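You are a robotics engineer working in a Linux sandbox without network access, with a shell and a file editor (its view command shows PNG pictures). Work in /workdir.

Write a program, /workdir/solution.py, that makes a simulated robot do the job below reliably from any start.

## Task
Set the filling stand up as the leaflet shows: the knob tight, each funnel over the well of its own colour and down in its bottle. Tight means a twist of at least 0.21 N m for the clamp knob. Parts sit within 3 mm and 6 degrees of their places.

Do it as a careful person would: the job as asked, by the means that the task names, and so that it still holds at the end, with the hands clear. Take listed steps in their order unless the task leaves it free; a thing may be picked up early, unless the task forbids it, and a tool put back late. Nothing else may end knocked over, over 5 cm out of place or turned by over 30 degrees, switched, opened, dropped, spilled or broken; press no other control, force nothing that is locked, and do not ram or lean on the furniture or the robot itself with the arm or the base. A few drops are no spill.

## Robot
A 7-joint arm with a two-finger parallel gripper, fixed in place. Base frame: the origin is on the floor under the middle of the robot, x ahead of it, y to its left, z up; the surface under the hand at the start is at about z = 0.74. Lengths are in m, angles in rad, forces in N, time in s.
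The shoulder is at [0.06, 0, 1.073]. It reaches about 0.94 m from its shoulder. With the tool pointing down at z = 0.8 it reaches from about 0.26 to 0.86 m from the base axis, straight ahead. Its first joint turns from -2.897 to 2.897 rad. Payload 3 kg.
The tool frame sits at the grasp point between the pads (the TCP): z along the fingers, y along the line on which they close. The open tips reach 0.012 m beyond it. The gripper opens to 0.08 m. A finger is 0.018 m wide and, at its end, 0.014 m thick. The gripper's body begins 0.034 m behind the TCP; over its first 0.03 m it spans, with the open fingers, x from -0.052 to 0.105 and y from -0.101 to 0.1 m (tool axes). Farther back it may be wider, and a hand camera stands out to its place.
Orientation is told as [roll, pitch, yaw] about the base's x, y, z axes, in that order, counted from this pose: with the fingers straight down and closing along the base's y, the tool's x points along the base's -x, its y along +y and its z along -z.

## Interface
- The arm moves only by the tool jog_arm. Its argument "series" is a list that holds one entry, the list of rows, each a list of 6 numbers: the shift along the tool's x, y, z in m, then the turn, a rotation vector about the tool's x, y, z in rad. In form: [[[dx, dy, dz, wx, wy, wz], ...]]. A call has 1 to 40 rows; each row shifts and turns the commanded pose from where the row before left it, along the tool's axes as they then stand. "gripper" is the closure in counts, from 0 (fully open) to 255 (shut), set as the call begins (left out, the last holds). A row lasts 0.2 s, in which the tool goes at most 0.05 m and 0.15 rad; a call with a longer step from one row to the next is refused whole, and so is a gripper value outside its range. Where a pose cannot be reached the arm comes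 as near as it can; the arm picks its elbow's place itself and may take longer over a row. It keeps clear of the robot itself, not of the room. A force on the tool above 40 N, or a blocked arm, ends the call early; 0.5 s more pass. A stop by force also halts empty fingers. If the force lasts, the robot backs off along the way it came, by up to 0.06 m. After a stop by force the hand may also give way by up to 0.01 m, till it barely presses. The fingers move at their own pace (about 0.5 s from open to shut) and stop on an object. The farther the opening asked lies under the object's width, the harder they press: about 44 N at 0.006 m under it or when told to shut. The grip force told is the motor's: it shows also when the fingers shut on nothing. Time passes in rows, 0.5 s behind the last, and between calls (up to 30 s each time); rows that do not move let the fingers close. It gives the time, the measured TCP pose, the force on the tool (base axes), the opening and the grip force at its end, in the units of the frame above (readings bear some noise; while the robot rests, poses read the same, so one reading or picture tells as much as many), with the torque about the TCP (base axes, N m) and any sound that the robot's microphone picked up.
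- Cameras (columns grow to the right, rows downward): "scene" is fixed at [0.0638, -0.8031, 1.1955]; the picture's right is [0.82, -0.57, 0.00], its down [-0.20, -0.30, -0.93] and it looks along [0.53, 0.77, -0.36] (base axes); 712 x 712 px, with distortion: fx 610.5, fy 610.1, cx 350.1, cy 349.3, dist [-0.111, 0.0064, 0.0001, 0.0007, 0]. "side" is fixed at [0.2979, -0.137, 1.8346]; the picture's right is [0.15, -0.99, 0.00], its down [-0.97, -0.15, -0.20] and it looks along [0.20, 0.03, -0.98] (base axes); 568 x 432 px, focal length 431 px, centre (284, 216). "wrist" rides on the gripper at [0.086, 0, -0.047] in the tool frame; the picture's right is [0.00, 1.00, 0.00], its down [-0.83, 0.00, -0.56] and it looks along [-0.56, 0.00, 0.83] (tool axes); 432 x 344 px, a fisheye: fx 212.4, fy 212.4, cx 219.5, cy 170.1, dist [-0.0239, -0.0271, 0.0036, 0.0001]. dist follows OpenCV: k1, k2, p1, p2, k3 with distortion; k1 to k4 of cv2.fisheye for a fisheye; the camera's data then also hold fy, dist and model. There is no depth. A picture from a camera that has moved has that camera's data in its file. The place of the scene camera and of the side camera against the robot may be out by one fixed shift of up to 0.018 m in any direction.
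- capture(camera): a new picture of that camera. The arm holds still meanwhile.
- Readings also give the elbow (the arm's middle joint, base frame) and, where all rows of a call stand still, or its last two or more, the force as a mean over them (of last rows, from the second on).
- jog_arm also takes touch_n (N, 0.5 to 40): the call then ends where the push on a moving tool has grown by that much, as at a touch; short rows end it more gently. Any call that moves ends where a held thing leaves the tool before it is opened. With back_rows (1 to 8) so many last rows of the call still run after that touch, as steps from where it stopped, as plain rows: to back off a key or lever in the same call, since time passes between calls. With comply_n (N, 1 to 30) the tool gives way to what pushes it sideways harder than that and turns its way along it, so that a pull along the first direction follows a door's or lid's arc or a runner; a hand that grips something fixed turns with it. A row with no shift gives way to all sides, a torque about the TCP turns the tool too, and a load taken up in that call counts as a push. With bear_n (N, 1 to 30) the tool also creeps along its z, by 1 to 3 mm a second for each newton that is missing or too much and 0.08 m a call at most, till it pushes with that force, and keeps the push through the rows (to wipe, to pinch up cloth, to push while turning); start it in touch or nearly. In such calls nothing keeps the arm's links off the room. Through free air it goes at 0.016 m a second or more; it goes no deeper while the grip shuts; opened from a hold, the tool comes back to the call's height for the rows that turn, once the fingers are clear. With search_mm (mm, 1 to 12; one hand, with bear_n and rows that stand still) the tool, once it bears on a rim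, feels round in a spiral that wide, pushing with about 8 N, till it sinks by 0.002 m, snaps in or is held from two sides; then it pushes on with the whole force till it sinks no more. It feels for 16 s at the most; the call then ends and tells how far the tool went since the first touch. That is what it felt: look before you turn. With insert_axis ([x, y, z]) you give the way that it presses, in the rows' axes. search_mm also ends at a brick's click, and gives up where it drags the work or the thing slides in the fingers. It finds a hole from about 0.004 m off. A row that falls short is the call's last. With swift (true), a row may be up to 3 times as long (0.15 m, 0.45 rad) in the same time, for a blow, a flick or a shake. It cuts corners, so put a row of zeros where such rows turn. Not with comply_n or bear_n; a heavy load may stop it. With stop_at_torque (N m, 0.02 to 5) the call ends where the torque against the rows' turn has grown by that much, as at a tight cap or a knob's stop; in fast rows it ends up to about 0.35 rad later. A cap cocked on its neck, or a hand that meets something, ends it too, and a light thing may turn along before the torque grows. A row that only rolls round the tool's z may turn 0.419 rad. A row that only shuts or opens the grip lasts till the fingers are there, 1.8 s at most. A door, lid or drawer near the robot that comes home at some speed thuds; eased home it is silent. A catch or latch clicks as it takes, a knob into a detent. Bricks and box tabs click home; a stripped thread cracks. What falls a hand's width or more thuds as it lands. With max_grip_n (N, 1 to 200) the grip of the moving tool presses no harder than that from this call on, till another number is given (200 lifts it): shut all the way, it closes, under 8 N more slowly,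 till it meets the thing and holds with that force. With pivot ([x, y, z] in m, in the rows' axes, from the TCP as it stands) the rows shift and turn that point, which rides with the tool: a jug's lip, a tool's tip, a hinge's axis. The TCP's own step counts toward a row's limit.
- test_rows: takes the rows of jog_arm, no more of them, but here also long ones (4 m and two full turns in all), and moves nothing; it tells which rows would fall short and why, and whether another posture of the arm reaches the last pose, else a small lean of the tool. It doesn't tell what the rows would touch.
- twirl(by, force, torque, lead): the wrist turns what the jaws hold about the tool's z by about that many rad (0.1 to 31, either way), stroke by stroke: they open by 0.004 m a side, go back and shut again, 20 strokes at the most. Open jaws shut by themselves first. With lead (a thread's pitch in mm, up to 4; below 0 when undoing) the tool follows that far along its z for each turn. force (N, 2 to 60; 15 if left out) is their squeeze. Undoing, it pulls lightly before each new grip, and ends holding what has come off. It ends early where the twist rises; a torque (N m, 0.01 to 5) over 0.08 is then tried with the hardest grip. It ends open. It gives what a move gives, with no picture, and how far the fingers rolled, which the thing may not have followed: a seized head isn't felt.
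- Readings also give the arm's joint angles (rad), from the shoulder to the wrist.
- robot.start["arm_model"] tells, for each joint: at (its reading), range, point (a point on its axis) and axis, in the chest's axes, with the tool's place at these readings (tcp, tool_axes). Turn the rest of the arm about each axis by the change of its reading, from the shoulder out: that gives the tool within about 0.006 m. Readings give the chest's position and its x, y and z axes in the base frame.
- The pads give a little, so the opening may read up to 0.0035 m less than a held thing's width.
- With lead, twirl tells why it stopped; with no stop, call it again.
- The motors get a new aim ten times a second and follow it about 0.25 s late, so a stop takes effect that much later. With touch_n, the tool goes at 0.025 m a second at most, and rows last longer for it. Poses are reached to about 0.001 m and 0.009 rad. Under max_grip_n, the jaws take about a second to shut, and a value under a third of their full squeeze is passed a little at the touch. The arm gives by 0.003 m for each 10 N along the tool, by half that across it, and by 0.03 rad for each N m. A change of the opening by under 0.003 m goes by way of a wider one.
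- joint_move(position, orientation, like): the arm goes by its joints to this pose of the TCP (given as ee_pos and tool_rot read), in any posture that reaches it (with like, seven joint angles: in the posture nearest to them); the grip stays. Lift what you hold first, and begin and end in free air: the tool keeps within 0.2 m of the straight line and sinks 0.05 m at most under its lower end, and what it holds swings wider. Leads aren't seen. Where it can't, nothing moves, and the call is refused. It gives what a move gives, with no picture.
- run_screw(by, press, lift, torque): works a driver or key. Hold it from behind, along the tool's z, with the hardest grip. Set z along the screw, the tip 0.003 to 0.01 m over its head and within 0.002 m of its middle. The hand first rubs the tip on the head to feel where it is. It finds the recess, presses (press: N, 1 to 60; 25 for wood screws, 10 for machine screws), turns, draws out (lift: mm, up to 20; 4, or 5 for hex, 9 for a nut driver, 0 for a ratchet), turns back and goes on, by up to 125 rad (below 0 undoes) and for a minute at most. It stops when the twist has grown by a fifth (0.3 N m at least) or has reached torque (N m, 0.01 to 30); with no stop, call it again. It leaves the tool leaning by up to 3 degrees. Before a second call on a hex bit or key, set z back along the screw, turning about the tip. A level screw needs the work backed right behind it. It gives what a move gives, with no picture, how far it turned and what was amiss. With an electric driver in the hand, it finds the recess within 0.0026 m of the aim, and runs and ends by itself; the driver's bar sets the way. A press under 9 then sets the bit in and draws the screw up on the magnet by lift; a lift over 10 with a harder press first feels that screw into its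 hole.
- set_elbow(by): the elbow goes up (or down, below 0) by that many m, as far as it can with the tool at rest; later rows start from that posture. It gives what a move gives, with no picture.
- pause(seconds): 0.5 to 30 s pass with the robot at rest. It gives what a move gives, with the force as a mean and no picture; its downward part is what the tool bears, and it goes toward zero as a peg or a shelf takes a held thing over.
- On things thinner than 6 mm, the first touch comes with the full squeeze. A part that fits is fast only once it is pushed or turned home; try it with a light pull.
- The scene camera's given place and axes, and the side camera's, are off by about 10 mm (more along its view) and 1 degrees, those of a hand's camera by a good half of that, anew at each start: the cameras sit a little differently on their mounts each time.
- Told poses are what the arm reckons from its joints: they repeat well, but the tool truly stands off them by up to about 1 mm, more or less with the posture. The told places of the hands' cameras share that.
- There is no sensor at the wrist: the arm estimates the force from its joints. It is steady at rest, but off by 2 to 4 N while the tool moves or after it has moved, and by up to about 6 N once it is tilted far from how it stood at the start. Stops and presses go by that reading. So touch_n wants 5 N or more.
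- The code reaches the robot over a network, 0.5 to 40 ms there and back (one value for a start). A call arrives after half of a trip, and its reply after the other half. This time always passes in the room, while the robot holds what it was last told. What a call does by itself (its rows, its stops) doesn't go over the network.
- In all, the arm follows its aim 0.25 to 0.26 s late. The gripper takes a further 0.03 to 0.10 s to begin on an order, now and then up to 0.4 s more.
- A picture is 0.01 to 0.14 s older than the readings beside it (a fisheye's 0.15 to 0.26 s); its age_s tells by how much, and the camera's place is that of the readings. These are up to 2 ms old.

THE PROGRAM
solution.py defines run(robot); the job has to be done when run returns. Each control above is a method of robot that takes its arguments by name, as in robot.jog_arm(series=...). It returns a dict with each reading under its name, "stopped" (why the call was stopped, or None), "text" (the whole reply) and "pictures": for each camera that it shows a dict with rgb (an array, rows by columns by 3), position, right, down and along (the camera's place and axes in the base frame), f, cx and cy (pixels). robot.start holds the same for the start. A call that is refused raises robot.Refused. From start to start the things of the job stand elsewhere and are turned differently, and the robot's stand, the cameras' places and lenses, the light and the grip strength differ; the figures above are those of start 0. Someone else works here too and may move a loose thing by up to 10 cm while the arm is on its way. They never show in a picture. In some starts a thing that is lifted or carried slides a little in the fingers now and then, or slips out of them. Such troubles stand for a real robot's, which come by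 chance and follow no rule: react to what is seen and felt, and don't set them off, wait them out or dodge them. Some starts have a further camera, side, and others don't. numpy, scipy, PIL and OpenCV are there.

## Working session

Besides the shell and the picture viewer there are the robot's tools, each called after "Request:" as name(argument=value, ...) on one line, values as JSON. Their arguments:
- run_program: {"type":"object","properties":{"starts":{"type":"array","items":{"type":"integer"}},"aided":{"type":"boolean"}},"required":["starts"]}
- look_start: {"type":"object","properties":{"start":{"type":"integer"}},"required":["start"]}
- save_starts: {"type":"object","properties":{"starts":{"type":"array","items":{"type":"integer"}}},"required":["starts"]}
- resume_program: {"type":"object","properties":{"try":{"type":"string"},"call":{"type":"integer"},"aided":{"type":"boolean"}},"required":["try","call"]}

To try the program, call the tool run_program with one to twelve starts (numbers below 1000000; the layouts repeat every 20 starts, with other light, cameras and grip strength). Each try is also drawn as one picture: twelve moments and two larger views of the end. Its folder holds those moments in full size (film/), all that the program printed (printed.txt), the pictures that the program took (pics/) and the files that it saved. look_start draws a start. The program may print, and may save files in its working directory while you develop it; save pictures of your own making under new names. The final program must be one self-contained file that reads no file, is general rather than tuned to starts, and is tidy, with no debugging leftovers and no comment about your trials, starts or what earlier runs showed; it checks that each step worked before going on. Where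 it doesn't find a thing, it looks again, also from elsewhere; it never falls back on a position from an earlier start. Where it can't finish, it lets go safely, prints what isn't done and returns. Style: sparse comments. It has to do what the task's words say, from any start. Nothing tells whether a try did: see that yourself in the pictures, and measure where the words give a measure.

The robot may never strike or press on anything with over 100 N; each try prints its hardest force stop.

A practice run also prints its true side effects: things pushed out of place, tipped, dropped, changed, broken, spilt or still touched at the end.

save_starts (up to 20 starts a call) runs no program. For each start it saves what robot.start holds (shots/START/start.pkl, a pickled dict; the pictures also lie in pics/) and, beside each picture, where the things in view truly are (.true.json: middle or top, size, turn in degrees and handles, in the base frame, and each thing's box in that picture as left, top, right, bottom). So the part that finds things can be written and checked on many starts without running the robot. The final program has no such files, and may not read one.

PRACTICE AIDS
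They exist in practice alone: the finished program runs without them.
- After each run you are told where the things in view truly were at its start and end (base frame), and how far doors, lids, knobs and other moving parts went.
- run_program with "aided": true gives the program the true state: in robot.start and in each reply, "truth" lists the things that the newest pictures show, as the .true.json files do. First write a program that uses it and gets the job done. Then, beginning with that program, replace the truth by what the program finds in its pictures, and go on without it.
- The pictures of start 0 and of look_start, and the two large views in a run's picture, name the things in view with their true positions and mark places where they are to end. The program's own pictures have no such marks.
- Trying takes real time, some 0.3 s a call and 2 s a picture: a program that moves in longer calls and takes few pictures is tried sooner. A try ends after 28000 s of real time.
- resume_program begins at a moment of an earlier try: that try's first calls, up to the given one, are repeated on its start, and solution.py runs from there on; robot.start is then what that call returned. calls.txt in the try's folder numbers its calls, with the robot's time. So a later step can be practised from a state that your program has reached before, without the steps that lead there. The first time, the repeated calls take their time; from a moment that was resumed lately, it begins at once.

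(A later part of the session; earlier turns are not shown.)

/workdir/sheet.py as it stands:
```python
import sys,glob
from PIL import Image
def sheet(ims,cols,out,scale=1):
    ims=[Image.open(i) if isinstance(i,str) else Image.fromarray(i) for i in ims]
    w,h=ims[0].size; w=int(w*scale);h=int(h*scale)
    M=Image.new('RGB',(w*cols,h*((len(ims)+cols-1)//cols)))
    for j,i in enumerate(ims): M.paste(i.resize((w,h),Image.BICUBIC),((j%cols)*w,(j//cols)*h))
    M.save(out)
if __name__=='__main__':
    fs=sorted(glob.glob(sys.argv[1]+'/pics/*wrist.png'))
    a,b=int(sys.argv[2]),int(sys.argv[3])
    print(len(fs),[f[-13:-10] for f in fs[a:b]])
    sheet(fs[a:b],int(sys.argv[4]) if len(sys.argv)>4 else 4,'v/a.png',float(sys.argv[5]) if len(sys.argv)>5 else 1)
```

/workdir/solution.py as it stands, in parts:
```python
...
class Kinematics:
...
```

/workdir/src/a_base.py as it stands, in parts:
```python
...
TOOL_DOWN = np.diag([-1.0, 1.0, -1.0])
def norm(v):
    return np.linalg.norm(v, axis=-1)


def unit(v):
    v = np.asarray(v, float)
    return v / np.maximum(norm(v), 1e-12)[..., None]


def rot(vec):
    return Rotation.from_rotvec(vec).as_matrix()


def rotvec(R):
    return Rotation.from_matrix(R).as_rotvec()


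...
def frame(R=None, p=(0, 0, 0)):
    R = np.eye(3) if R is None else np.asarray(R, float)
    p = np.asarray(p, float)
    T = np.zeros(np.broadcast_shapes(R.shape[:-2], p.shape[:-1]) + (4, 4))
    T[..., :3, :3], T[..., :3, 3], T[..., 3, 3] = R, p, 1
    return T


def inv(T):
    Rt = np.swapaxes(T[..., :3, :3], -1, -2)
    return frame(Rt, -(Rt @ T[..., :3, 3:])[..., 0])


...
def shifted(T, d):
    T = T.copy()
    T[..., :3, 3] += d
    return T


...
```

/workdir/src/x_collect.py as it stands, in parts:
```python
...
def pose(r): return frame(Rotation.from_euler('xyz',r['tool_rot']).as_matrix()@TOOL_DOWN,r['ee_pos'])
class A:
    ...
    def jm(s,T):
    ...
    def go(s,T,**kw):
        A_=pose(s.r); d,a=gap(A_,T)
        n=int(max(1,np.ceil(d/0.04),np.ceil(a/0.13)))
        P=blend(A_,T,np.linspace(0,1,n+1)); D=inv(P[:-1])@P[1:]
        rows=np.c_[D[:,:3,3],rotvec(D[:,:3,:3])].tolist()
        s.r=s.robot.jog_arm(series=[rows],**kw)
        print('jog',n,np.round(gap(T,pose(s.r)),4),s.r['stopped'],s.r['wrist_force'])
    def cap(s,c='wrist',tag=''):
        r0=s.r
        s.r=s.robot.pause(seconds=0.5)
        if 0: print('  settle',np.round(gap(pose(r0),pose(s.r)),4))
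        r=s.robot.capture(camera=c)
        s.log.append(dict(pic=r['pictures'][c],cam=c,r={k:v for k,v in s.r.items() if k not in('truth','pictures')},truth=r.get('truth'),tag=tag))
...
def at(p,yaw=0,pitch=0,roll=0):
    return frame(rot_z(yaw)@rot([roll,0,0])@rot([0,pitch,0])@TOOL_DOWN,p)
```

Request:
run_program(starts=[0,1,2,3,4,5,6,7,8,9], aided=true)

```text
start 0: the program ran to its end; ended at 41 s after 41 calls; force stops 0; side effects: none; picture: runs/005_start0/film.png
truly, at the start (base frame, m): filling stand middle [0.453, -0.059, 0.845], turned -82.0 degrees; funnel bridge middle [0.56, 0.225, 0.765], turned -58.0 degrees; open bottle middle [0.691, 0.324, 0.825], turned 180.0 degrees; filling funnel middle [0.487, -0.265, 0.78], turned -7.0 degrees; strainer cup middle [0.686, -0.211, 0.764], turned -169.0 degrees; open bottle middle [0.599, -0.011, 0.817], turned -26.0 degrees; filling funnel middle [0.425, -0.385, 0.78], turned -104.0 degrees; strainer cup middle [0.675, -0.351, 0.764], turned 74.0 degrees; clamp knob middle [0.833, -0.347, 0.749], turned 130.0 degrees; parts board middle [0.624, 0.265, 0.751], turned -58.0 degrees
truly, at the end (base frame, m): filling stand middle [0.453, -0.059, 0.845], turned -82.0 degrees; funnel bridge middle [0.56, 0.225, 0.765], turned -58.0 degrees; open bottle middle [0.691, 0.324, 0.825], turned 180.0 degrees; filling funnel middle [0.487, -0.265, 0.78], turned -7.0 degrees; strainer cup middle [0.686, -0.211, 0.764], turned -169.0 degrees; open bottle middle [0.599, -0.011, 0.817], turned -26.0 degrees; filling funnel middle [0.425, -0.385, 0.78], turned -104.0 degrees; strainer cup middle [0.675, -0.351, 0.764], turned 74.0 degrees; clamp knob middle [0.833, -0.347, 0.749],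 turned 130.0 degrees; parts board middle [0.658, -0.32, 0.772], turned -90.0 degrees

start 1: the program ran to its end; ended at 42 s after 41 calls; force stops 0; side effects: none; picture: runs/005_start1/film.png
truly, at the start (base frame, m): filling stand middle [0.705, -0.074, 0.845], turned -98.0 degrees; funnel bridge middle [0.566, 0.21, 0.765], turned -98.0 degrees; open bottle middle [0.854, 0.289, 0.764], turned 84.0 degrees; filling funnel middle [0.82, -0.391, 0.762], turned 71.0 degrees; strainer cup middle [0.488, -0.15, 0.756], turned 66.0 degrees; open bottle middle [0.57, -0.001, 0.817], turned 150.0 degrees; filling funnel middle [0.466, -0.313, 0.78], turned 58.0 degrees; strainer cup middle [0.562, -0.384, 0.764], turned 83.0 degrees; clamp knob middle [0.614, -0.504, 0.749], turned 83.0 degrees; parts board middle [0.64, 0.199, 0.751], turned -98.0 degrees
truly, at the end (base frame, m): filling stand middle [0.705, -0.074, 0.845], turned -98.0 degrees; funnel bridge middle [0.566, 0.21, 0.765], turned -98.0 degrees; open bottle middle [0.854, 0.289, 0.764], turned 84.0 degrees; filling funnel middle [0.82, -0.391, 0.762], turned 71.0 degrees; strainer cup middle [0.488, -0.15, 0.756], turned 66.0 degrees; open bottle middle [0.57, -0.001, 0.817], turned 150.0 degrees; filling funnel middle [0.466, -0.313, 0.78], turned 58.0 degrees; strainer cup middle [0.562, -0.384, 0.764], turned 83.0 degrees; clamp knob middle [0.614, -0.504, 0.749], turned 83.0 degrees; leaflet middle [0.917, -0.057, 0.873], turned -92.0 degrees; parts board middle [0.659, -0.354, 0.772], turned -86.0 degrees; parts board middle [0.64, 0.199, 0.751], turned -98.0 degrees

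start 2: the program ran to its end; ended at 42 s after 41 calls; force stops 0; side effects: none; picture: runs/005_start2/film.png
truly, at the start (base frame, m): filling stand middle [0.565, 0.524, 0.845], turned -7.0 degrees; funnel bridge middle [0.327, 0.639, 0.765], turned -45.0 degrees; open bottle middle [0.229, 0.784, 0.817], turned -76.0 degrees; filling funnel middle [0.861, 0.245, 0.763], turned -150.0 degrees; strainer cup middle [0.497, 0.277, 0.756], turned -73.0 degrees; open bottle middle [0.45, 0.774, 0.825], turned 32.0 degrees; filling funnel middle [0.727, 0.361, 0.788], turned 73.0 degrees; strainer cup middle [0.695, 0.116, 0.756], turned 89.0 degrees; clamp knob middle [0.428, 0.372, 0.749], turned 176.0 degrees; parts board middle [0.38, 0.692, 0.751], turned -45.0 degrees
truly, at the end (base frame, m): filling stand middle [0.565, 0.524, 0.845], turned -7.0 degrees; funnel bridge middle [0.327, 0.639, 0.765], turned -45.0 degrees; open bottle middle [0.229, 0.784, 0.817], turned -76.0 degrees; filling funnel middle [0.861, 0.245, 0.763], turned -150.0 degrees; strainer cup middle [0.497, 0.277, 0.756], turned -73.0 degrees; open bottle middle [0.45, 0.774, 0.825], turned 32.0 degrees; filling funnel middle [0.727, 0.361, 0.788], turned 73.0 degrees; strainer cup middle [0.695, 0.116, 0.756], turned 89.0 degrees; clamp knob middle [0.428, 0.372, 0.749], turned 176.0 degrees; leaflet middle [0.732, 0.715, 0.873], turned -44.0 degrees; parts board middle [0.38, 0.692, 0.751], turned -45.0 degrees; parts board middle [0.762, 0.31, 0.772], turned -45.0 degrees

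start 3: the program ran to its end; ended at 41 s after 41 calls; force stops 0; side effects: none; picture: runs/005_start3/film.png
truly, at the start (base frame, m): filling stand middle [0.308, 0.553, 0.845], turned 137.0 degrees; funnel bridge middle [0.115, 0.78, 0.765], turned -45.0 degrees; open bottle middle [0.228, 0.776, 0.825], turned 25.0 degrees; filling funnel middle [0.547, 0.306, 0.788], turned -151.0 degrees; strainer cup middle [0.429, 0.621, 0.756], turned 49.0 degrees; open bottle middle [0.098, 0.487, 0.817], turned -179.0 degrees; filling funnel middle [0.694, 0.533, 0.78], turned -64.0 degrees; strainer cup middle [0.432, 0.32, 0.756], turned 75.0 degrees; clamp knob middle [0.595, 0.472, 0.757], turned 11.0 degrees; parts board middle [0.55, 0.451, 0.772], turned -45.0 degrees
truly, at the end (base frame, m): filling stand middle [0.235, 0.52, 0.845], turned 125.0 degrees; funnel bridge middle [0.115, 0.78, 0.765], turned -45.0 degrees; open bottle middle [0.228, 0.776, 0.825], turned 25.0 degrees; filling funnel middle [0.547, 0.306, 0.788], turned -151.0 degrees; strainer cup middle [0.429, 0.621, 0.756], turned 49.0 degrees; open bottle middle [0.098, 0.487, 0.817], turned -179.0 degrees; filling funnel middle [0.694, 0.533, 0.78], turned -64.0 degrees; strainer cup middle [0.432, 0.32, 0.756], turned 75.0 degrees; clamp knob middle [0.595, 0.472, 0.757], turned 11.0 degrees; parts board middle [0.55, 0.451, 0.772], turned -45.0 degrees; leaflet middle [0.55, 0.797, 0.873], turned -44.0 degrees; parts board middle [0.168, 0.833, 0.751], turned -45.0 degrees

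start 4: the program ran to its end; ended at 42 s after 41 calls; force stops 0; side effects: none; picture: runs/005_start4/film.png
truly, at the start (base frame, m): filling stand middle [0.563, -0.163, 0.845], turned 159.0 degrees; funnel bridge middle [0.583, 0.12, 0.765], turned -90.0 degrees; open bottle middle [0.449, 0.158, 0.817], turned -54.0 degrees; filling funnel middle [0.719, -0.59, 0.78], turned -66.0 degrees; strainer cup middle [0.419, -0.407, 0.756], turned -43.0 degrees; open bottle middle [0.729, 0.119, 0.825], turned -179.0 degrees; filling funnel middle [0.63, -0.382, 0.788], turned 130.0 degrees; strainer cup middle [0.608, -0.508, 0.764], turned 169.0 degrees; clamp knob middle [0.732, -0.155, 0.749], turned 47.0 degrees
truly, at the end (base frame, m): filling stand middle [0.563, -0.163, 0.845], turned 159.0 degrees; funnel bridge middle [0.583, 0.12, 0.765], turned -90.0 degrees; open bottle middle [0.449, 0.158, 0.817], turned -54.0 degrees; filling funnel middle [0.719, -0.59, 0.78], turned -66.0 degrees; strainer cup middle [0.419, -0.407, 0.756], turned -43.0 degrees; open bottle middle [0.729, 0.119, 0.825], turned -179.0 degrees; filling funnel middle [0.63, -0.382, 0.788], turned 130.0 degrees; strainer cup middle [0.608, -0.508, 0.764], turned 169.0 degrees; clamp knob middle [0.732, -0.155, 0.749], turned 47.0 degrees; parts board middle [0.658, -0.42, 0.772], turned -90.0 degrees; leaflet middle [0.906, -0.206, 0.873], turned -86.0 degrees; parts board middle [0.658, 0.12, 0.751], turned -90.0 degrees

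start 5: the program ran to its end; ended at 42 s after 41 calls; force stops 0; side effects: none; picture: runs/005_start5/film.png
truly, at the start (base frame, m): filling stand middle [0.541, -0.012, 0.845], turned -15.0 degrees; funnel bridge middle [0.567, 0.254, 0.765], turned -98.0 degrees; open bottle middle [0.725, 0.066, 0.817], turned -170.0 degrees; filling funnel middle [0.836, -0.398, 0.78], turned 5.0 degrees; strainer cup middle [0.629, -0.513, 0.756], turned -6.0 degrees; open bottle middle [0.803, 0.314, 0.817], turned 122.0 degrees; filling funnel middle [0.607, -0.254, 0.788], turned 175.0 degrees; strainer cup middle [0.469, -0.167, 0.756], turned 74.0 degrees; clamp knob middle [0.584, -0.393, 0.757], turned 176.0 degrees; parts board middle [0.641, 0.243, 0.751], turned -98.0 degrees
truly, at the end (base frame, m): filling stand middle [0.541, -0.012, 0.845], turned -15.0 degrees; funnel bridge middle [0.567, 0.254, 0.765], turned -98.0 degrees; open bottle middle [0.725, 0.066, 0.817], turned -170.0 degrees; filling funnel middle [0.836, -0.398, 0.78], turned 5.0 degrees; strainer cup middle [0.629, -0.513, 0.756], turned -6.0 degrees; open bottle middle [0.803, 0.314, 0.817], turned 122.0 degrees; filling funnel middle [0.607, -0.254, 0.788], turned 175.0 degrees; strainer cup middle [0.469, -0.167, 0.756], turned 74.0 degrees; clamp knob middle [0.584, -0.393, 0.757], turned 176.0 degrees; parts board middle [0.641, 0.243, 0.751], turned -98.0 degrees; leaflet middle [0.918, -0.084, 0.873], turned -86.0 degrees; parts board middle [0.658, -0.32, 0.772], turned -90.0 degrees

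start 6: the program ran to its end; ended at 40 s after 41 calls; force stops 0; side effects: none; picture: runs/005_start6/film.png
truly, at the start (base frame, m): filling stand middle [0.521, -0.205, 0.845], turned -89.0 degrees; funnel bridge middle [0.583, 0.07, 0.765], turned -90.0 degrees; open bottle middle [0.687, -0.189, 0.817], turned -6.0 degrees; filling funnel middle [0.687, -0.498, 0.788], turned -32.0 degrees; strainer cup middle [0.636, -0.34, 0.761], turned 88.0 degrees; open bottle middle [0.427, 0.024, 0.817], turned 22.0 degrees; filling funnel middle [0.721, -0.365, 0.788], turned 98.0 degrees; strainer cup middle [0.497, -0.524, 0.756], turned -24.0 degrees; clamp knob middle [0.387, -0.302, 0.749], turned 43.0 degrees
truly, at the end (base frame, m): filling stand middle [0.521, -0.205, 0.845], turned -89.0 degrees; funnel bridge middle [0.583, 0.07, 0.765], turned -90.0 degrees; open bottle middle [0.687, -0.189, 0.817], turned -6.0 degrees; filling funnel middle [0.687, -0.498, 0.788], turned -32.0 degrees; strainer cup middle [0.636, -0.34, 0.761], turned 88.0 degrees; open bottle middle [0.427, 0.024, 0.817], turned 22.0 degrees; filling funnel middle [0.721, -0.365, 0.788], turned 98.0 degrees; strainer cup middle [0.497, -0.524, 0.756], turned -24.0 degrees; clamp knob middle [0.387, -0.302, 0.749], turned 43.0 degrees; parts board middle [0.658, -0.47, 0.772], turned -90.0 degrees; parts board middle [0.658, 0.07, 0.751], turned -90.0 degrees; leaflet middle [0.913, -0.202, 0.873], turned -96.0 degrees

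start 7: the program ran to its end; ended at 41 s after 41 calls; force stops 0; side effects: none; picture: runs/005_start7/film.png
truly, at the start (base frame, m): filling stand middle [0.429, 0.297, 0.845], turned 41.0 degrees; funnel bridge middle [0.327, 0.568, 0.765], turned -45.0 degrees; open bottle middle [0.296, 0.811, 0.764], turned -142.0 degrees; filling funnel middle [0.652, 0.105, 0.78], turned -159.0 degrees; strainer cup middle [0.734, 0.423, 0.756], turned -41.0 degrees; open bottle middle [0.356, 0.431, 0.817], turned -32.0 degrees; filling funnel middle [0.605, 0.233, 0.788], turned 2.0 degrees; strainer cup middle [0.563, 0.487, 0.756], turned -1.0 degrees; clamp knob middle [0.706, 0.277, 0.757], turned -75.0 degrees
truly, at the end (base frame, m): filling stand middle [0.444, 0.238, 0.845], turned 34.0 degrees; funnel bridge middle [0.327, 0.568, 0.765], turned -45.0 degrees; open bottle middle [0.296, 0.811, 0.764], turned -142.0 degrees; filling funnel middle [0.652, 0.105, 0.78], turned -159.0 degrees; strainer cup middle [0.734, 0.423, 0.756], turned -41.0 degrees; open bottle middle [0.356, 0.431, 0.817], turned -32.0 degrees; filling funnel middle [0.605, 0.233, 0.788], turned 2.0 degrees; strainer cup middle [0.563, 0.487, 0.756], turned -1.0 degrees; clamp knob middle [0.706, 0.277, 0.757], turned -75.0 degrees; parts board middle [0.38, 0.621, 0.751], turned -45.0 degrees; parts board middle [0.762, 0.239, 0.772], turned -45.0 degrees

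start 8: the program ran to its end; ended at 42 s after 41 calls; force stops 0; side effects: none; picture: runs/005_start8/film.png
truly, at the start (base frame, m): filling stand middle [0.439, 0.011, 0.845], turned -101.0 degrees; funnel bridge middle [0.582, 0.313, 0.765], turned -86.0 degrees; open bottle middle [0.857, 0.362, 0.764], turned 94.0 degrees; filling funnel middle [0.579, -0.209, 0.788], turned -131.0 degrees; strainer cup middle [0.59, 0.011, 0.756], turned -146.0 degrees; open bottle middle [0.711, 0.266, 0.825], turned -86.0 degrees; filling funnel middle [0.602, 0.114, 0.78], turned -144.0 degrees; strainer cup middle [0.613, -0.321, 0.764], turned 6.0 degrees; clamp knob middle [0.651, -0.251, 0.757], turned -23.0 degrees; parts board middle [0.644, -0.306, 0.772], turned -98.0 degrees
truly, at the end (base frame, m): filling stand middle [0.439, 0.011, 0.845], turned -101.0 degrees; funnel bridge middle [0.582, 0.313, 0.765], turned -86.0 degrees; open bottle middle [0.857, 0.362, 0.764], turned 94.0 degrees; filling funnel middle [0.579, -0.209, 0.788], turned -131.0 degrees; strainer cup middle [0.59, 0.011, 0.756], turned -146.0 degrees; open bottle middle [0.711, 0.266, 0.825], turned -86.0 degrees; filling funnel middle [0.602, 0.114, 0.78], turned -144.0 degrees; strainer cup middle [0.613, -0.321, 0.764], turned 6.0 degrees; clamp knob middle [0.651, -0.251, 0.757], turned -23.0 degrees

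start 9: the program ran to its end; ended at 43 s after 41 calls; force stops 0; side effects: none; picture: runs/005_start9/film.png
truly, at the start (base frame, m): filling stand middle [0.657, 0.227, 0.845], turned -81.0 degrees; funnel bridge middle [0.562, 0.57, 0.765], turned -94.0 degrees; open bottle middle [0.685, 0.361, 0.774], turned -9.0 degrees; filling funnel middle [0.666, -0.072, 0.788], turned 89.0 degrees; strainer cup middle [0.819, -0.166, 0.756], turned 102.0 degrees; open bottle middle [0.509, 0.343, 0.817], turned -131.0 degrees; filling funnel middle [0.825, -0.044, 0.78], turned -142.0 degrees; strainer cup middle [0.593, -0.103, 0.764], turned -88.0 degrees; clamp knob middle [0.522, 0.245, 0.749], turned -146.0 degrees; parts board middle [0.658, -0.02, 0.772], turned -90.0 degrees
truly, at the end (base frame, m): filling stand middle [0.657, 0.227, 0.845], turned -81.0 degrees; funnel bridge middle [0.562, 0.57, 0.765], turned -94.0 degrees; open bottle middle [0.685, 0.361, 0.774], turned -9.0 degrees; filling funnel middle [0.666, -0.072, 0.788], turned 89.0 degrees; strainer cup middle [0.819, -0.166, 0.756], turned 102.0 degrees; open bottle middle [0.509, 0.343, 0.817], turned -131.0 degrees; filling funnel middle [0.825, -0.044, 0.78], turned -142.0 degrees; strainer cup middle [0.593, -0.103, 0.764], turned -88.0 degrees; clamp knob middle [0.522, 0.245, 0.749], turned -146.0 degrees; leaflet middle [0.904, 0.239, 0.873], turned -91.0 degrees; parts board middle [0.658, -0.02, 0.772], turned -90.0 degrees; parts board middle [0.637, 0.565, 0.751], turned -94.0 degrees
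```

Request:
run_program(starts=[10,11,12,13,14,15,16,17,18,19], aided=true)

```text
start 10: the program ran to its end; ended at 39 s after 41 calls; force stops 0; side effects: none; picture: runs/006_start10/film.png
truly, at the start (base frame, m): filling stand middle [0.546, 0.437, 0.845], turned -124.0 degrees; funnel bridge middle [0.292, 0.603, 0.765], turned -45.0 degrees; open bottle middle [0.207, 0.757, 0.817], turned 133.0 degrees; filling funnel middle [0.776, 0.252, 0.788], turned 81.0 degrees; strainer cup middle [0.662, 0.232, 0.764], turned 58.0 degrees; open bottle middle [0.486, 0.565, 0.817], turned 179.0 degrees; filling funnel middle [0.628, 0.126, 0.78], turned -147.0 degrees; strainer cup middle [0.746, 0.065, 0.756], turned 80.0 degrees; clamp knob middle [0.448, 0.151, 0.749], turned -92.0 degrees; parts board middle [0.345, 0.656, 0.751], turned -45.0 degrees
truly, at the end (base frame, m): filling stand middle [0.546, 0.437, 0.845], turned -124.0 degrees; funnel bridge middle [0.292, 0.603, 0.765], turned -45.0 degrees; open bottle middle [0.207, 0.757, 0.817], turned 133.0 degrees; filling funnel middle [0.776, 0.252, 0.788], turned 81.0 degrees; strainer cup middle [0.662, 0.232, 0.764], turned 58.0 degrees; open bottle middle [0.486, 0.565, 0.817], turned 179.0 degrees; filling funnel middle [0.628, 0.126, 0.78], turned -147.0 degrees; strainer cup middle [0.746, 0.065, 0.756], turned 80.0 degrees; clamp knob middle [0.448, 0.151, 0.749], turned -92.0 degrees; leaflet middle [0.679, 0.692, 0.873], turned -43.0 degrees; parts board middle [0.727, 0.274, 0.772], turned -45.0 degrees; parts board middle [0.345, 0.656, 0.751], turned -45.0 degrees

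start 11: the program ran to its end; ended at 42 s after 41 calls; force stops 0; side effects: none; picture: runs/006_start11/film.png
truly, at the start (base frame, m): filling stand middle [0.597, -0.09, 0.845], turned 171.0 degrees; funnel bridge middle [0.54, 0.133, 0.765], turned -82.0 degrees; open bottle middle [0.602, 0.243, 0.825], turned 14.0 degrees; filling funnel middle [0.699, -0.527, 0.788], turned -25.0 degrees; strainer cup middle [0.67, -0.365, 0.764], turned -94.0 degrees; open bottle middle [0.733, -0.066, 0.764], turned 164.0 degrees; filling funnel middle [0.531, -0.22, 0.78], turned -83.0 degrees; strainer cup middle [0.454, -0.544, 0.756], turned -91.0 degrees; clamp knob middle [0.766, -0.097, 0.749], turned -144.0 degrees
truly, at the end (base frame, m): filling stand middle [0.597, -0.09, 0.845], turned 171.0 degrees; funnel bridge middle [0.54, 0.133, 0.765], turned -82.0 degrees; open bottle middle [0.602, 0.243, 0.825], turned 14.0 degrees; filling funnel middle [0.699, -0.527, 0.788], turned -25.0 degrees; strainer cup middle [0.67, -0.365, 0.764], turned -94.0 degrees; open bottle middle [0.733, -0.066, 0.764], turned 164.0 degrees; filling funnel middle [0.531, -0.22, 0.78], turned -83.0 degrees; strainer cup middle [0.454, -0.544, 0.756], turned -91.0 degrees; clamp knob middle [0.766, -0.097, 0.749], turned -144.0 degrees; parts board middle [0.614, 0.143, 0.751], turned -82.0 degrees; leaflet middle [0.913, -0.12, 0.873], turned -85.0 degrees; parts board middle [0.658, -0.42, 0.772], turned -90.0 degrees

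start 12: the program ran to its end; ended at 42 s after 41 calls; force stops 0; side effects: none; picture: runs/006_start12/film.png
truly, at the start (base frame, m): filling stand middle [0.592, -0.066, 0.845], turned 85.0 degrees; funnel bridge middle [0.528, 0.273, 0.765], turned -111.0 degrees; open bottle middle [0.798, 0.177, 0.764], turned -110.0 degrees; filling funnel middle [0.888, -0.337, 0.78], turned 95.0 degrees; strainer cup middle [0.457, -0.326, 0.756], turned -14.0 degrees; open bottle middle [0.455, 0.033, 0.817], turned 96.0 degrees; filling funnel middle [0.642, -0.3, 0.788], turned 101.0 degrees; strainer cup middle [0.542, -0.496, 0.756], turned 68.0 degrees; clamp knob middle [0.479, -0.108, 0.749], turned -129.0 degrees; parts board middle [0.598, 0.246, 0.751], turned -111.0 degrees
truly, at the end (base frame, m): filling stand middle [0.592, -0.066, 0.845], turned 85.0 degrees; funnel bridge middle [0.528, 0.273, 0.765], turned -111.0 degrees; open bottle middle [0.798, 0.177, 0.764], turned -110.0 degrees; filling funnel middle [0.888, -0.337, 0.78], turned 95.0 degrees; strainer cup middle [0.457, -0.326, 0.756], turned -14.0 degrees; open bottle middle [0.455, 0.033, 0.817], turned 96.0 degrees; filling funnel middle [0.642, -0.3, 0.788], turned 101.0 degrees; strainer cup middle [0.542, -0.496, 0.756], turned 68.0 degrees; clamp knob middle [0.479, -0.108, 0.749], turned -129.0 degrees; parts board middle [0.648, -0.304, 0.772], turned -91.0 degrees; leaflet middle [0.923, -0.068, 0.873], turned -91.0 degrees; parts board middle [0.598, 0.246, 0.751], turned -111.0 degrees

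start 13: the program ran to its end; ended at 41 s after 41 calls; force stops 0; side effects: none; picture: runs/006_start13/film.png
truly, at the start (base frame, m): filling stand middle [0.617, -0.002, 0.845], turned -7.0 degrees; funnel bridge middle [0.583, 0.22, 0.765], turned -90.0 degrees; open bottle middle [0.863, 0.302, 0.764], turned -82.0 degrees; filling funnel middle [0.852, -0.334, 0.78], turned -8.0 degrees; strainer cup middle [0.482, -0.344, 0.756], turned 54.0 degrees; open bottle middle [0.457, 0.229, 0.817], turned -171.0 degrees; filling funnel middle [0.647, -0.468, 0.78], turned 48.0 degrees; strainer cup middle [0.454, -0.245, 0.756], turned 44.0 degrees; clamp knob middle [0.717, -0.183, 0.749], turned -138.0 degrees; parts board middle [0.658, -0.32, 0.772], turned -90.0 degrees
truly, at the end (base frame, m): filling stand middle [0.617, -0.002, 0.845], turned -7.0 degrees; funnel bridge middle [0.583, 0.22, 0.765], turned -90.0 degrees; open bottle middle [0.863, 0.302, 0.764], turned -82.0 degrees; filling funnel middle [0.852, -0.334, 0.78], turned -8.0 degrees; strainer cup middle [0.482, -0.344, 0.756], turned 54.0 degrees; open bottle middle [0.457, 0.229, 0.817], turned -171.0 degrees; filling funnel middle [0.647, -0.468, 0.78], turned 48.0 degrees; strainer cup middle [0.454, -0.245, 0.756], turned 44.0 degrees; clamp knob middle [0.717, -0.183, 0.749], turned -138.0 degrees; parts board middle [0.658, 0.22, 0.751], turned -90.0 degrees; leaflet middle [0.916, -0.068, 0.873], turned -94.0 degrees; parts board middle [0.658, -0.32, 0.772], turned -90.0 degrees

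start 14: the program ran to its end; ended at 40 s after 41 calls; force stops 0; side effects: none; picture: runs/006_start14/film.png
truly, at the start (base frame, m): filling stand middle [0.618, 0.269, 0.845], turned -36.0 degrees; funnel bridge middle [0.683, 0.52, 0.765], turned -90.0 degrees; open bottle middle [0.571, 0.549, 0.817], turned 156.0 degrees; filling funnel middle [0.906, -0.008, 0.78], turned -55.0 degrees; strainer cup middle [0.85, -0.115, 0.763], turned -28.0 degrees; open bottle middle [0.812, 0.358, 0.817], turned 30.0 degrees; filling funnel middle [0.818, 0.132, 0.763], turned -160.0 degrees; strainer cup middle [0.697, -0.029, 0.764], turned 149.0 degrees; clamp knob middle [0.732, -0.148, 0.749], turned -23.0 degrees
truly, at the end (base frame, m): filling stand middle [0.618, 0.269, 0.845], turned -36.0 degrees; funnel bridge middle [0.683, 0.52, 0.765], turned -90.0 degrees; open bottle middle [0.571, 0.549, 0.817], turned 156.0 degrees; filling funnel middle [0.906, -0.008, 0.78], turned -55.0 degrees; strainer cup middle [0.85, -0.115, 0.763], turned -28.0 degrees; open bottle middle [0.812, 0.358, 0.817], turned 30.0 degrees; filling funnel middle [0.818, 0.132, 0.763], turned -160.0 degrees; strainer cup middle [0.697, -0.029, 0.764], turned 149.0 degrees; clamp knob middle [0.732, -0.148, 0.749], turned -23.0 degrees; parts board middle [0.758, 0.52, 0.751], turned -90.0 degrees; parts board middle [0.75, -0.005, 0.772], turned -86.0 degrees; leaflet middle [1.011, 0.264, 0.873], turned -85.0 degrees

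start 15: the program ran to its end; ended at 39 s after 41 calls; force stops 0; side effects: none; picture: runs/006_start15/film.png
truly, at the start (base frame, m): filling stand middle [0.658, -0.099, 0.845], turned -95.0 degrees; funnel bridge middle [0.564, 0.171, 0.765], turned -96.0 degrees; open bottle middle [0.833, 0.182, 0.817], turned -94.0 degrees; filling funnel middle [0.776, -0.523, 0.78], turned -38.0 degrees; strainer cup middle [0.485, -0.218, 0.756], turned 87.0 degrees; open bottle middle [0.694, 0.355, 0.764], turned -179.0 degrees; filling funnel middle [0.56, -0.533, 0.78], turned -133.0 degrees; strainer cup middle [0.616, -0.34, 0.764], turned -173.0 degrees; clamp knob middle [0.642, -0.248, 0.75], turned 132.0 degrees; parts board middle [0.658, -0.37, 0.772], turned -90.0 degrees
truly, at the end (base frame, m): filling stand middle [0.658, -0.099, 0.845], turned -95.0 degrees; funnel bridge middle [0.564, 0.171, 0.765], turned -96.0 degrees; open bottle middle [0.833, 0.182, 0.817], turned -94.0 degrees; filling funnel middle [0.776, -0.523, 0.78], turned -38.0 degrees; strainer cup middle [0.485, -0.218, 0.756], turned 87.0 degrees; open bottle middle [0.694, 0.355, 0.764], turned -179.0 degrees; filling funnel middle [0.56, -0.533, 0.78], turned -133.0 degrees; strainer cup middle [0.616, -0.34, 0.764], turned -173.0 degrees; clamp knob middle [0.642, -0.248, 0.75], turned 132.0 degrees; leaflet middle [0.899, -0.109, 0.873], turned -90.0 degrees; parts board middle [0.639, 0.163, 0.751], turned -96.0 degrees; parts board middle [0.658, -0.37, 0.772], turned -90.0 degrees

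start 16: the program ran to its end; ended at 41 s after 41 calls; force stops 0; side effects: none; picture: runs/006_start16/film.png
truly, at the start (base frame, m): filling stand middle [0.417, 0.296, 0.845], turned 41.0 degrees; funnel bridge middle [0.279, 0.571, 0.765], turned -55.0 degrees; open bottle middle [0.48, 0.776, 0.764], turned -58.0 degrees; filling funnel middle [0.85, 0.142, 0.788], turned 157.0 degrees; strainer cup middle [0.587, 0.391, 0.756], turned -144.0 degrees; open bottle middle [0.51, 0.485, 0.817], turned -146.0 degrees; filling funnel middle [0.568, 0.575, 0.78], turned 67.0 degrees; strainer cup middle [0.775, 0.07, 0.764], turned -91.0 degrees; clamp knob middle [0.685, 0.445, 0.749], turned -129.0 degrees; parts board middle [0.774, 0.189, 0.772], turned -36.0 degrees
truly, at the end (base frame, m): filling stand middle [0.417, 0.296, 0.845], turned 41.0 degrees; funnel bridge middle [0.279, 0.571, 0.765], turned -55.0 degrees; open bottle middle [0.48, 0.776, 0.764], turned -58.0 degrees; filling funnel middle [0.85, 0.142, 0.788], turned 157.0 degrees; strainer cup middle [0.587, 0.391, 0.756], turned -144.0 degrees; open bottle middle [0.51, 0.485, 0.817], turned -146.0 degrees; filling funnel middle [0.568, 0.575, 0.78], turned 67.0 degrees; strainer cup middle [0.775, 0.07, 0.764], turned -91.0 degrees; clamp knob middle [0.685, 0.445, 0.749], turned -129.0 degrees; parts board middle [0.34, 0.614, 0.751], turned -55.0 degrees

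start 17: the program ran to its end; ended at 42 s after 41 calls; force stops 0; side effects: none; picture: runs/006_start17/film.png
truly, at the start (base frame, m): filling stand middle [0.5, -0.015, 0.845], turned -5.0 degrees; funnel bridge middle [0.539, 0.227, 0.765], turned -76.0 degrees; open bottle middle [0.802, 0.3, 0.764], turned -82.0 degrees; filling funnel middle [0.49, -0.403, 0.78], turned -73.0 degrees; strainer cup middle [0.551, -0.232, 0.764], turned -80.0 degrees; open bottle middle [0.779, 0.082, 0.764], turned -167.0 degrees; filling funnel middle [0.674, -0.413, 0.788], turned -86.0 degrees; strainer cup middle [0.582, -0.446, 0.761], turned -108.0 degrees; clamp knob middle [0.602, -0.151, 0.749], turned -8.0 degrees
truly, at the end (base frame, m): filling stand middle [0.5, -0.015, 0.845], turned -5.0 degrees; funnel bridge middle [0.539, 0.227, 0.765], turned -76.0 degrees; open bottle middle [0.802, 0.3, 0.764], turned -82.0 degrees; filling funnel middle [0.49, -0.403, 0.78], turned -73.0 degrees; strainer cup middle [0.551, -0.232, 0.764], turned -80.0 degrees; open bottle middle [0.779, 0.082, 0.764], turned -167.0 degrees; filling funnel middle [0.674, -0.413, 0.788], turned -86.0 degrees; strainer cup middle [0.582, -0.446, 0.761], turned -108.0 degrees; clamp knob middle [0.602, -0.151, 0.749], turned -8.0 degrees; parts board middle [0.612, 0.245, 0.751], turned -76.0 degrees; parts board middle [0.658, -0.32, 0.772], turned -90.0 degrees

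start 18: the program ran to its end; ended at 41 s after 41 calls; force stops 0; side effects: none; picture: runs/006_start18/film.png
truly, at the start (base frame, m): filling stand middle [0.588, 0.018, 0.845], turned 106.0 degrees; funnel bridge middle [0.583, 0.27, 0.765], turned -90.0 degrees; open bottle middle [0.494, 0.28, 0.817], turned 172.0 degrees; filling funnel middle [0.654, -0.175, 0.788], turned -95.0 degrees; strainer cup middle [0.558, -0.152, 0.763], turned 32.0 degrees; open bottle middle [0.723, -0.073, 0.817], turned -101.0 degrees; filling funnel middle [0.86, -0.322, 0.78], turned -123.0 degrees; strainer cup middle [0.426, -0.173, 0.756], turned 70.0 degrees; clamp knob middle [0.611, -0.237, 0.757], turned -6.0 degrees; parts board middle [0.658, -0.27, 0.772], turned -90.0 degrees
truly, at the end (base frame, m): filling stand middle [0.588, 0.018, 0.845], turned 106.0 degrees; funnel bridge middle [0.583, 0.27, 0.765], turned -90.0 degrees; open bottle middle [0.494, 0.28, 0.817], turned 172.0 degrees; filling funnel middle [0.654, -0.175, 0.788], turned -95.0 degrees; strainer cup middle [0.558, -0.152, 0.763], turned 32.0 degrees; open bottle middle [0.723, -0.073, 0.817], turned -101.0 degrees; filling funnel middle [0.86, -0.322, 0.78], turned -123.0 degrees; strainer cup middle [0.426, -0.173, 0.756], turned 70.0 degrees; clamp knob middle [0.611, -0.237, 0.757], turned -6.0 degrees; leaflet middle [0.9, -0.016, 0.873], turned -92.0 degrees; parts board middle [0.658, 0.27, 0.751], turned -90.0 degrees; parts board middle [0.658, -0.27, 0.772], turned -90.0 degrees

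start 19: the program ran to its end; ended at 41 s after 41 calls; force stops 0; side effects: none; picture: runs/006_start19/film.png
truly, at the start (base frame, m): filling stand middle [0.54, 0.452, 0.845], turned 50.0 degrees; funnel bridge middle [0.309, 0.548, 0.765], turned -33.0 degrees; open bottle middle [0.314, 0.738, 0.825], turned -155.0 degrees; filling funnel middle [0.888, 0.335, 0.762], turned -49.0 degrees; strainer cup middle [0.796, 0.106, 0.763], turned -29.0 degrees; open bottle middle [0.697, 0.421, 0.817], turned 173.0 degrees; filling funnel middle [0.694, 0.141, 0.788], turned -135.0 degrees; strainer cup middle [0.573, 0.178, 0.756], turned -180.0 degrees; clamp knob middle [0.405, 0.343, 0.749], turned 162.0 degrees
truly, at the end (base frame, m): filling stand middle [0.54, 0.452, 0.845], turned 50.0 degrees; funnel bridge middle [0.309, 0.548, 0.765], turned -33.0 degrees; open bottle middle [0.314, 0.738, 0.825], turned -155.0 degrees; filling funnel middle [0.888, 0.335, 0.762], turned -49.0 degrees; strainer cup middle [0.796, 0.106, 0.763], turned -29.0 degrees; open bottle middle [0.697, 0.421, 0.817], turned 173.0 degrees; filling funnel middle [0.694, 0.141, 0.788], turned -135.0 degrees; strainer cup middle [0.573, 0.178, 0.756], turned -180.0 degrees; clamp knob middle [0.405, 0.343, 0.749], turned 162.0 degrees; leaflet middle [0.782, 0.575, 0.873], turned -46.0 degrees; parts board middle [0.35, 0.612, 0.751], turned -33.0 degrees; parts board middle [0.762, 0.239, 0.772], turned -45.0 degrees
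```

```bash
cd /workdir; cat > src/b_view.py <<'EOF'


class View:
    """One picture with its camera; `mount` is the correction of the camera's told pose."""

    def __init__(self, pic, mount=None):
        self.rgb = np.asarray(pic["rgb"])
        self.h, self.w = self.rgb.shape[:2]
        axes = np.array([pic["right"], pic["down"], pic["along"]], float).T
        self.told = frame(rot(rotvec(axes)), pic["position"])
        self.f = np.array([pic["f"], pic.get("fy", pic["f"])], float)
        self.c = np.array([pic["cx"], pic["cy"]], float)
        self.fisheye = pic.get("model") == "fisheye"
        self.k = np.zeros(5)
        dist = np.ravel(pic.get("dist", []))
        self.k[:len(dist)] = dist[:5]
        self.remount(np.eye(4) if mount is None else mount)

    def remount(self, mount):
        self.pose = self.told @ mount
        self.eye = self.pose[:3, 3]

    def lens(self, X):
        k, z = self.k, X[..., 2]
        if self.fisheye:
            r = np.maximum(np.hypot(X[..., 0], X[..., 1]), 1e-9)
            t = np.arctan2(r, z)
            ahead = t < 1.2
            t2 = np.minimum(t, 1.3) ** 2
            xy = X[..., :2] * (t * (1 + t2 * (k[0] + t2 * (k[1] + t2 * (k[2] + t2 * k[3])))) / r)[..., None]
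        else:
            x, y = np.moveaxis(X[..., :2] / np.maximum(z, 1e-6)[..., None], -1, 0)
            r2 = np.minimum(x * x + y * y, 1.6)
            ahead = (z > 0) & (r2 < 1.6)
            s = 1 + r2 * (k[0] + r2 * (k[1] + r2 * k[4]))
            xy = np.stack([x * s + 2 * k[2] * x * y + k[3] * (r2 + 2 * x * x),
                           y * s + 2 * k[3] * x * y + k[2] * (r2 + 2 * y * y)], -1)
        return np.where(ahead[..., None], xy * self.f + self.c, -1e4)

    def project(self, P):
        return self.lens((P - self.eye) @ self.pose[:3, :3])

    def rays(self, uv):
        uv = np.asarray(uv, float)
        xy = (uv - self.c) / self.f
        if self.fisheye:
            r = np.maximum(norm(xy), 1e-9)
            grid = np.linspace(0, 1.3, 400)
            t = np.interp(r, grid * (1 + sum(self.k[i] * grid ** (2 * i + 2) for i in range(4))), grid)
            d = np.concatenate([xy * (np.sin(t) / r)[..., None], np.cos(t)[..., None]], -1)
        else:
            d = np.concatenate([xy, np.ones_like(xy[..., :1])], -1)
            for _ in range(8):
                d[..., :2] += np.clip((uv - self.lens(d)) / self.f, -0.2, 0.2)
        return unit(d) @ self.pose[:3, :3].T

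    def on_level(self, uv, z):
        d = self.rays(uv)
        return self.eye + d * ((z - self.eye[2]) / np.minimum(d[..., 2], -1e-3))[..., None]
EOF
cat > dev.py <<'EOF'
import pickle,glob,time,sys,os,json
for f in sorted(glob.glob('/workdir/src/[a-w]_*.py')): exec(compile(open(f).read(),f,'exec'))
from sheet import sheet
np.set_printoptions(precision=4,suppress=True,linewidth=200)
def load(i):
    f=glob.glob(f'/workdir/runs/00[56]_start{i}/log.pkl')[0] if isinstance(i,int) else i+'/log.pkl'
    return pickle.load(open(f,'rb'))
def tpose(r): return frame(Rotation.from_euler('xyz',r['tool_rot']).as_matrix()@TOOL_DOWN,r['ee_pos'])
def truth(D,k=None):
    T={}
    for t in D['start']['truth']: T[(t['name'],tuple(t['centre']))]=t
    for l in D['log'][:k]:
        for t in l['truth'] or []: T.setdefault((t['name'],tuple(t['centre'])),t)
    return list(T.values())
EOF
cat > t2.py <<'EOF'
from dev import *
from scipy.optimize import least_squares
def feats(v):
    g=cv2.cvtColor(v.rgb,cv2.COLOR_RGB2GRAY); g=cv2.resize(g,None,fx=2,fy=2,interpolation=cv2.INTER_CUBIC)
    m=np.zeros_like(g); m[:440]=255
    k,d=cv2.SIFT_create(1500,contrastThreshold=0.015,enable_precise_upscale=True).detectAndCompute(g,m)
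    return (np.array([p.pt for p in k])+0.5)/2-0.5,d
def cal(V,off=0):
    F=[feats(v) for v in V]; M=[]
    for i in range(len(V)):
        for j in range(i):
            if norm(V[i].eye-V[j].eye)<0.05: continue
            ms=cv2.BFMatcher().knnMatch(F[i][1],F[j][1],k=2)
            ms=[(a.queryIdx,a.trainIdx) for a,b in ms if a.distance<0.75*b.distance]
            if len(ms)<5: continue
            a,b=np.array(ms).T
            M.append((i,j,F[i][0][a],F[j][0][b]))
    def res(x):
        m=frame(rot(x[:3]),x[3:6]); out=[]
        for v in V: v.remount(m)
        for i,j,a,b in M:
            da,db=V[i].rays(a+off),V[j].rays(b+off); t=unit(V[j].eye-V[i].eye)
            na,nb=np.cross(t,da),np.cross(t,db)
            out.append(212*np.sum(na*db,-1)/np.sqrt(norm(na)**2+norm(nb)**2))
        return np.concatenate(out)
    x=np.zeros(6)
    for s in (2,1,0.5): x=least_squares(res,x,loss='cauchy',f_scale=s,x_scale=0.01).x
    r=res(x); return x,len(r),np.median(np.abs(r)),np.mean(np.abs(r)<1)
if __name__=='__main__':
  for i in range(0,20,3):
    D=load(i); L=[l for l in D['log'] if l['cam']=='wrist']
    V=[View(l['pic']) for l in L]
    mt=np.array([(inv(tpose(l['r']))@v.told)[:3,3] for l,v in zip(L,V)])
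    print(i,mt.mean(0),mt.std(0),cal(V))
EOF
python3 t2.py
```

```text
0 [ 0.0856 -0.0003 -0.0477] [0.0003 0.0003 0.0002] (array([-0.0019,  0.0017, -0.0077, -0.0053, -0.0033, -0.0145]), 6052, np.float64(13.08440298037818), np.float64(0.2929610046265697))
3 [ 0.0855 -0.     -0.0477] [0.0002 0.0003 0.0002] (array([ 0.0011,  0.0073, -0.0019, -0.0037,  0.0006, -0.0059]), 2864, np.float64(4.333315449811216), np.float64(0.41166201117318435))
6 [ 0.086  -0.0001 -0.0475] [0.0002 0.0002 0.0002] (array([ 0.0046,  0.0046,  0.0033,  0.0077,  0.    , -0.0003]), 4640, np.float64(5.3488623506405055), np.float64(0.3853448275862069))
9 [ 0.082   0.0001 -0.0425] [0.0002 0.0002 0.0001] (array([ 0.0092, -0.0045,  0.0035,  0.0046,  0.0028, -0.0191]), 4288, np.float64(1.3796899746926266), np.float64(0.4771455223880597))
12 [ 0.0846 -0.0003 -0.0462] [0.0003 0.0003 0.0001] (array([ 0.0065, -0.0013, -0.0055,  0.006 ,  0.0018, -0.0166]), 4213, np.float64(2.10844525020467), np.float64(0.4476619985758367))
15 [ 0.0855  0.0001 -0.0476] [0.0001 0.0003 0.0001] (array([-0.0073,  0.0028, -0.0012,  0.0038,  0.0001, -0.0132]), 7437, np.float64(8.364586852315615), np.float64(0.3447626731208821))
18 [ 0.0856 -0.0003 -0.0477] [0.0002 0.0002 0.0002] (array([ 0.0001,  0.0027, -0.0101, -0.0001,  0.0016,  0.0048]), 5217, np.float64(3.0008336936111024), np.float64(0.44201648456967607))
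```

```bash
cd /workdir; cat > run2.py <<'EOF'
def run(robot):
    a=A(robot)
    c=np.array([0.453,-0.059]); y0=np.radians(8)
    for yaw,pitch,z,off in ((0,0,0.975,0),(1.57,0,0.975,0),(-1.57,0,0.975,0),(0.7,0.5,1.0,0.03),(-0.7,0.5,1.0,0.03),(0,-0.35,0.99,-0.02),(0,0.6,1.0,0.04),(2.4,0.3,1.0,0),(-2.2,0.3,1.0,0)):
        p=c+off*np.array([np.cos(y0+yaw),np.sin(y0+yaw)])
        if a.jm(at([p[0],p[1],z+0.05],y0+yaw,pitch)):
            a.go(at([p[0],p[1],z],y0+yaw,pitch)); a.cap(tag='S'); a.go(at([p[0],p[1],z+0.05],y0+yaw,pitch))
    a.jm(at([0.5,0.2,1.05],0.55))
    for yaw,pitch,p in ((0.55,0.5,[0.58,0.235,0.85]),(0.55,0,[0.56,0.225,0.80]),(0.55,-0.3,[0.50,0.19,0.82]),(2.1,0,[0.52,0.2,0.84])):
        a.go(at(p,yaw,pitch)); a.cap(tag='bridge')
    a.go(at([0.5,0.2,1.05],0.55))
    S=[0.25,-0.53,1.07]
    def show(tag,yaws):
        for y in yaws:
            a.jm(at(S,y)); a.cap('scene',tag)
        a.cap(tag=tag)
    show('hand',(-0.6,0.97,-2.17))
    for g in (128,255,0):
        a.go(pose(a.r),gripper=g); a.cap(tag='fingers'); print(g,a.r['gripper_width'],a.r['finger_force']); a.cap('scene','fingers')
    for tag,p,yaw,pitch in (('bottle',[0.599,-0.011,0.884],0,0),('funnel',[0.487,-0.265,0.81],-0.5,0),('cup',[0.686,-0.211,0.779],0.3,0),('bridge',[0.56,0.225,0.768],np.radians(32-90),0),('knob',[0.833,-0.347,0.754],-0.3,-0.35)):
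        if tag=='bottle': yaw=1.3
        T=at(p,yaw,pitch)
        a.jm(at([0.6*np.cos(np.arctan2(p[1],p[0])),0.6*np.sin(np.arctan2(p[1],p[0])),1.14],yaw,pitch))
        a.go(shifted(T,[0,0,0.1])); a.go(T); a.cap(tag=tag+'_pre'); f0=a.r['wrist_force']
        a.go(T,gripper=255,max_grip_n=25); a.cap(tag=tag+'_grip'); print(tag,a.r['text'])
        a.go(shifted(T,[0,0,0.1])); a.cap(tag=tag+'_lift'); print(f0,a.r['wrist_force'],a.r['gripper_width'])
        H=at([0.6*np.cos(np.arctan2(p[1],p[0])),0.6*np.sin(np.arctan2(p[1],p[0])),1.18],yaw,pitch)
        a.go(H)
        S=[0.25,-0.53,1.14 if tag=='bottle' else 1.09]
        for y,pt in ((-0.6,0),(0.97,0),(0.97,-0.6)):
            a.jm(at(S,y,pt)); a.cap('scene',tag)
        a.cap(tag=tag+'_held')
        a.jm(H); a.go(shifted(T,[0,0,0.1])); a.go(shifted(T,[0,0,0.01])); a.go(shifted(T,[0,0,-0.005]),touch_n=6); print(a.r['text'])
        a.go(pose(a.r),gripper=0); a.go(shifted(T,[0,0,0.1])); a.go(H)
    pickle.dump(dict(start=robot.start,log=a.log),open('log.pkl','wb'))
EOF
sed -i "s/^        print('jog',n/        if s.r['stopped']: print('jog',n/" src/x_collect.py; cat src/a_base.py src/x_collect.py run2.py > solution.py
```

```text
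(no output)
```

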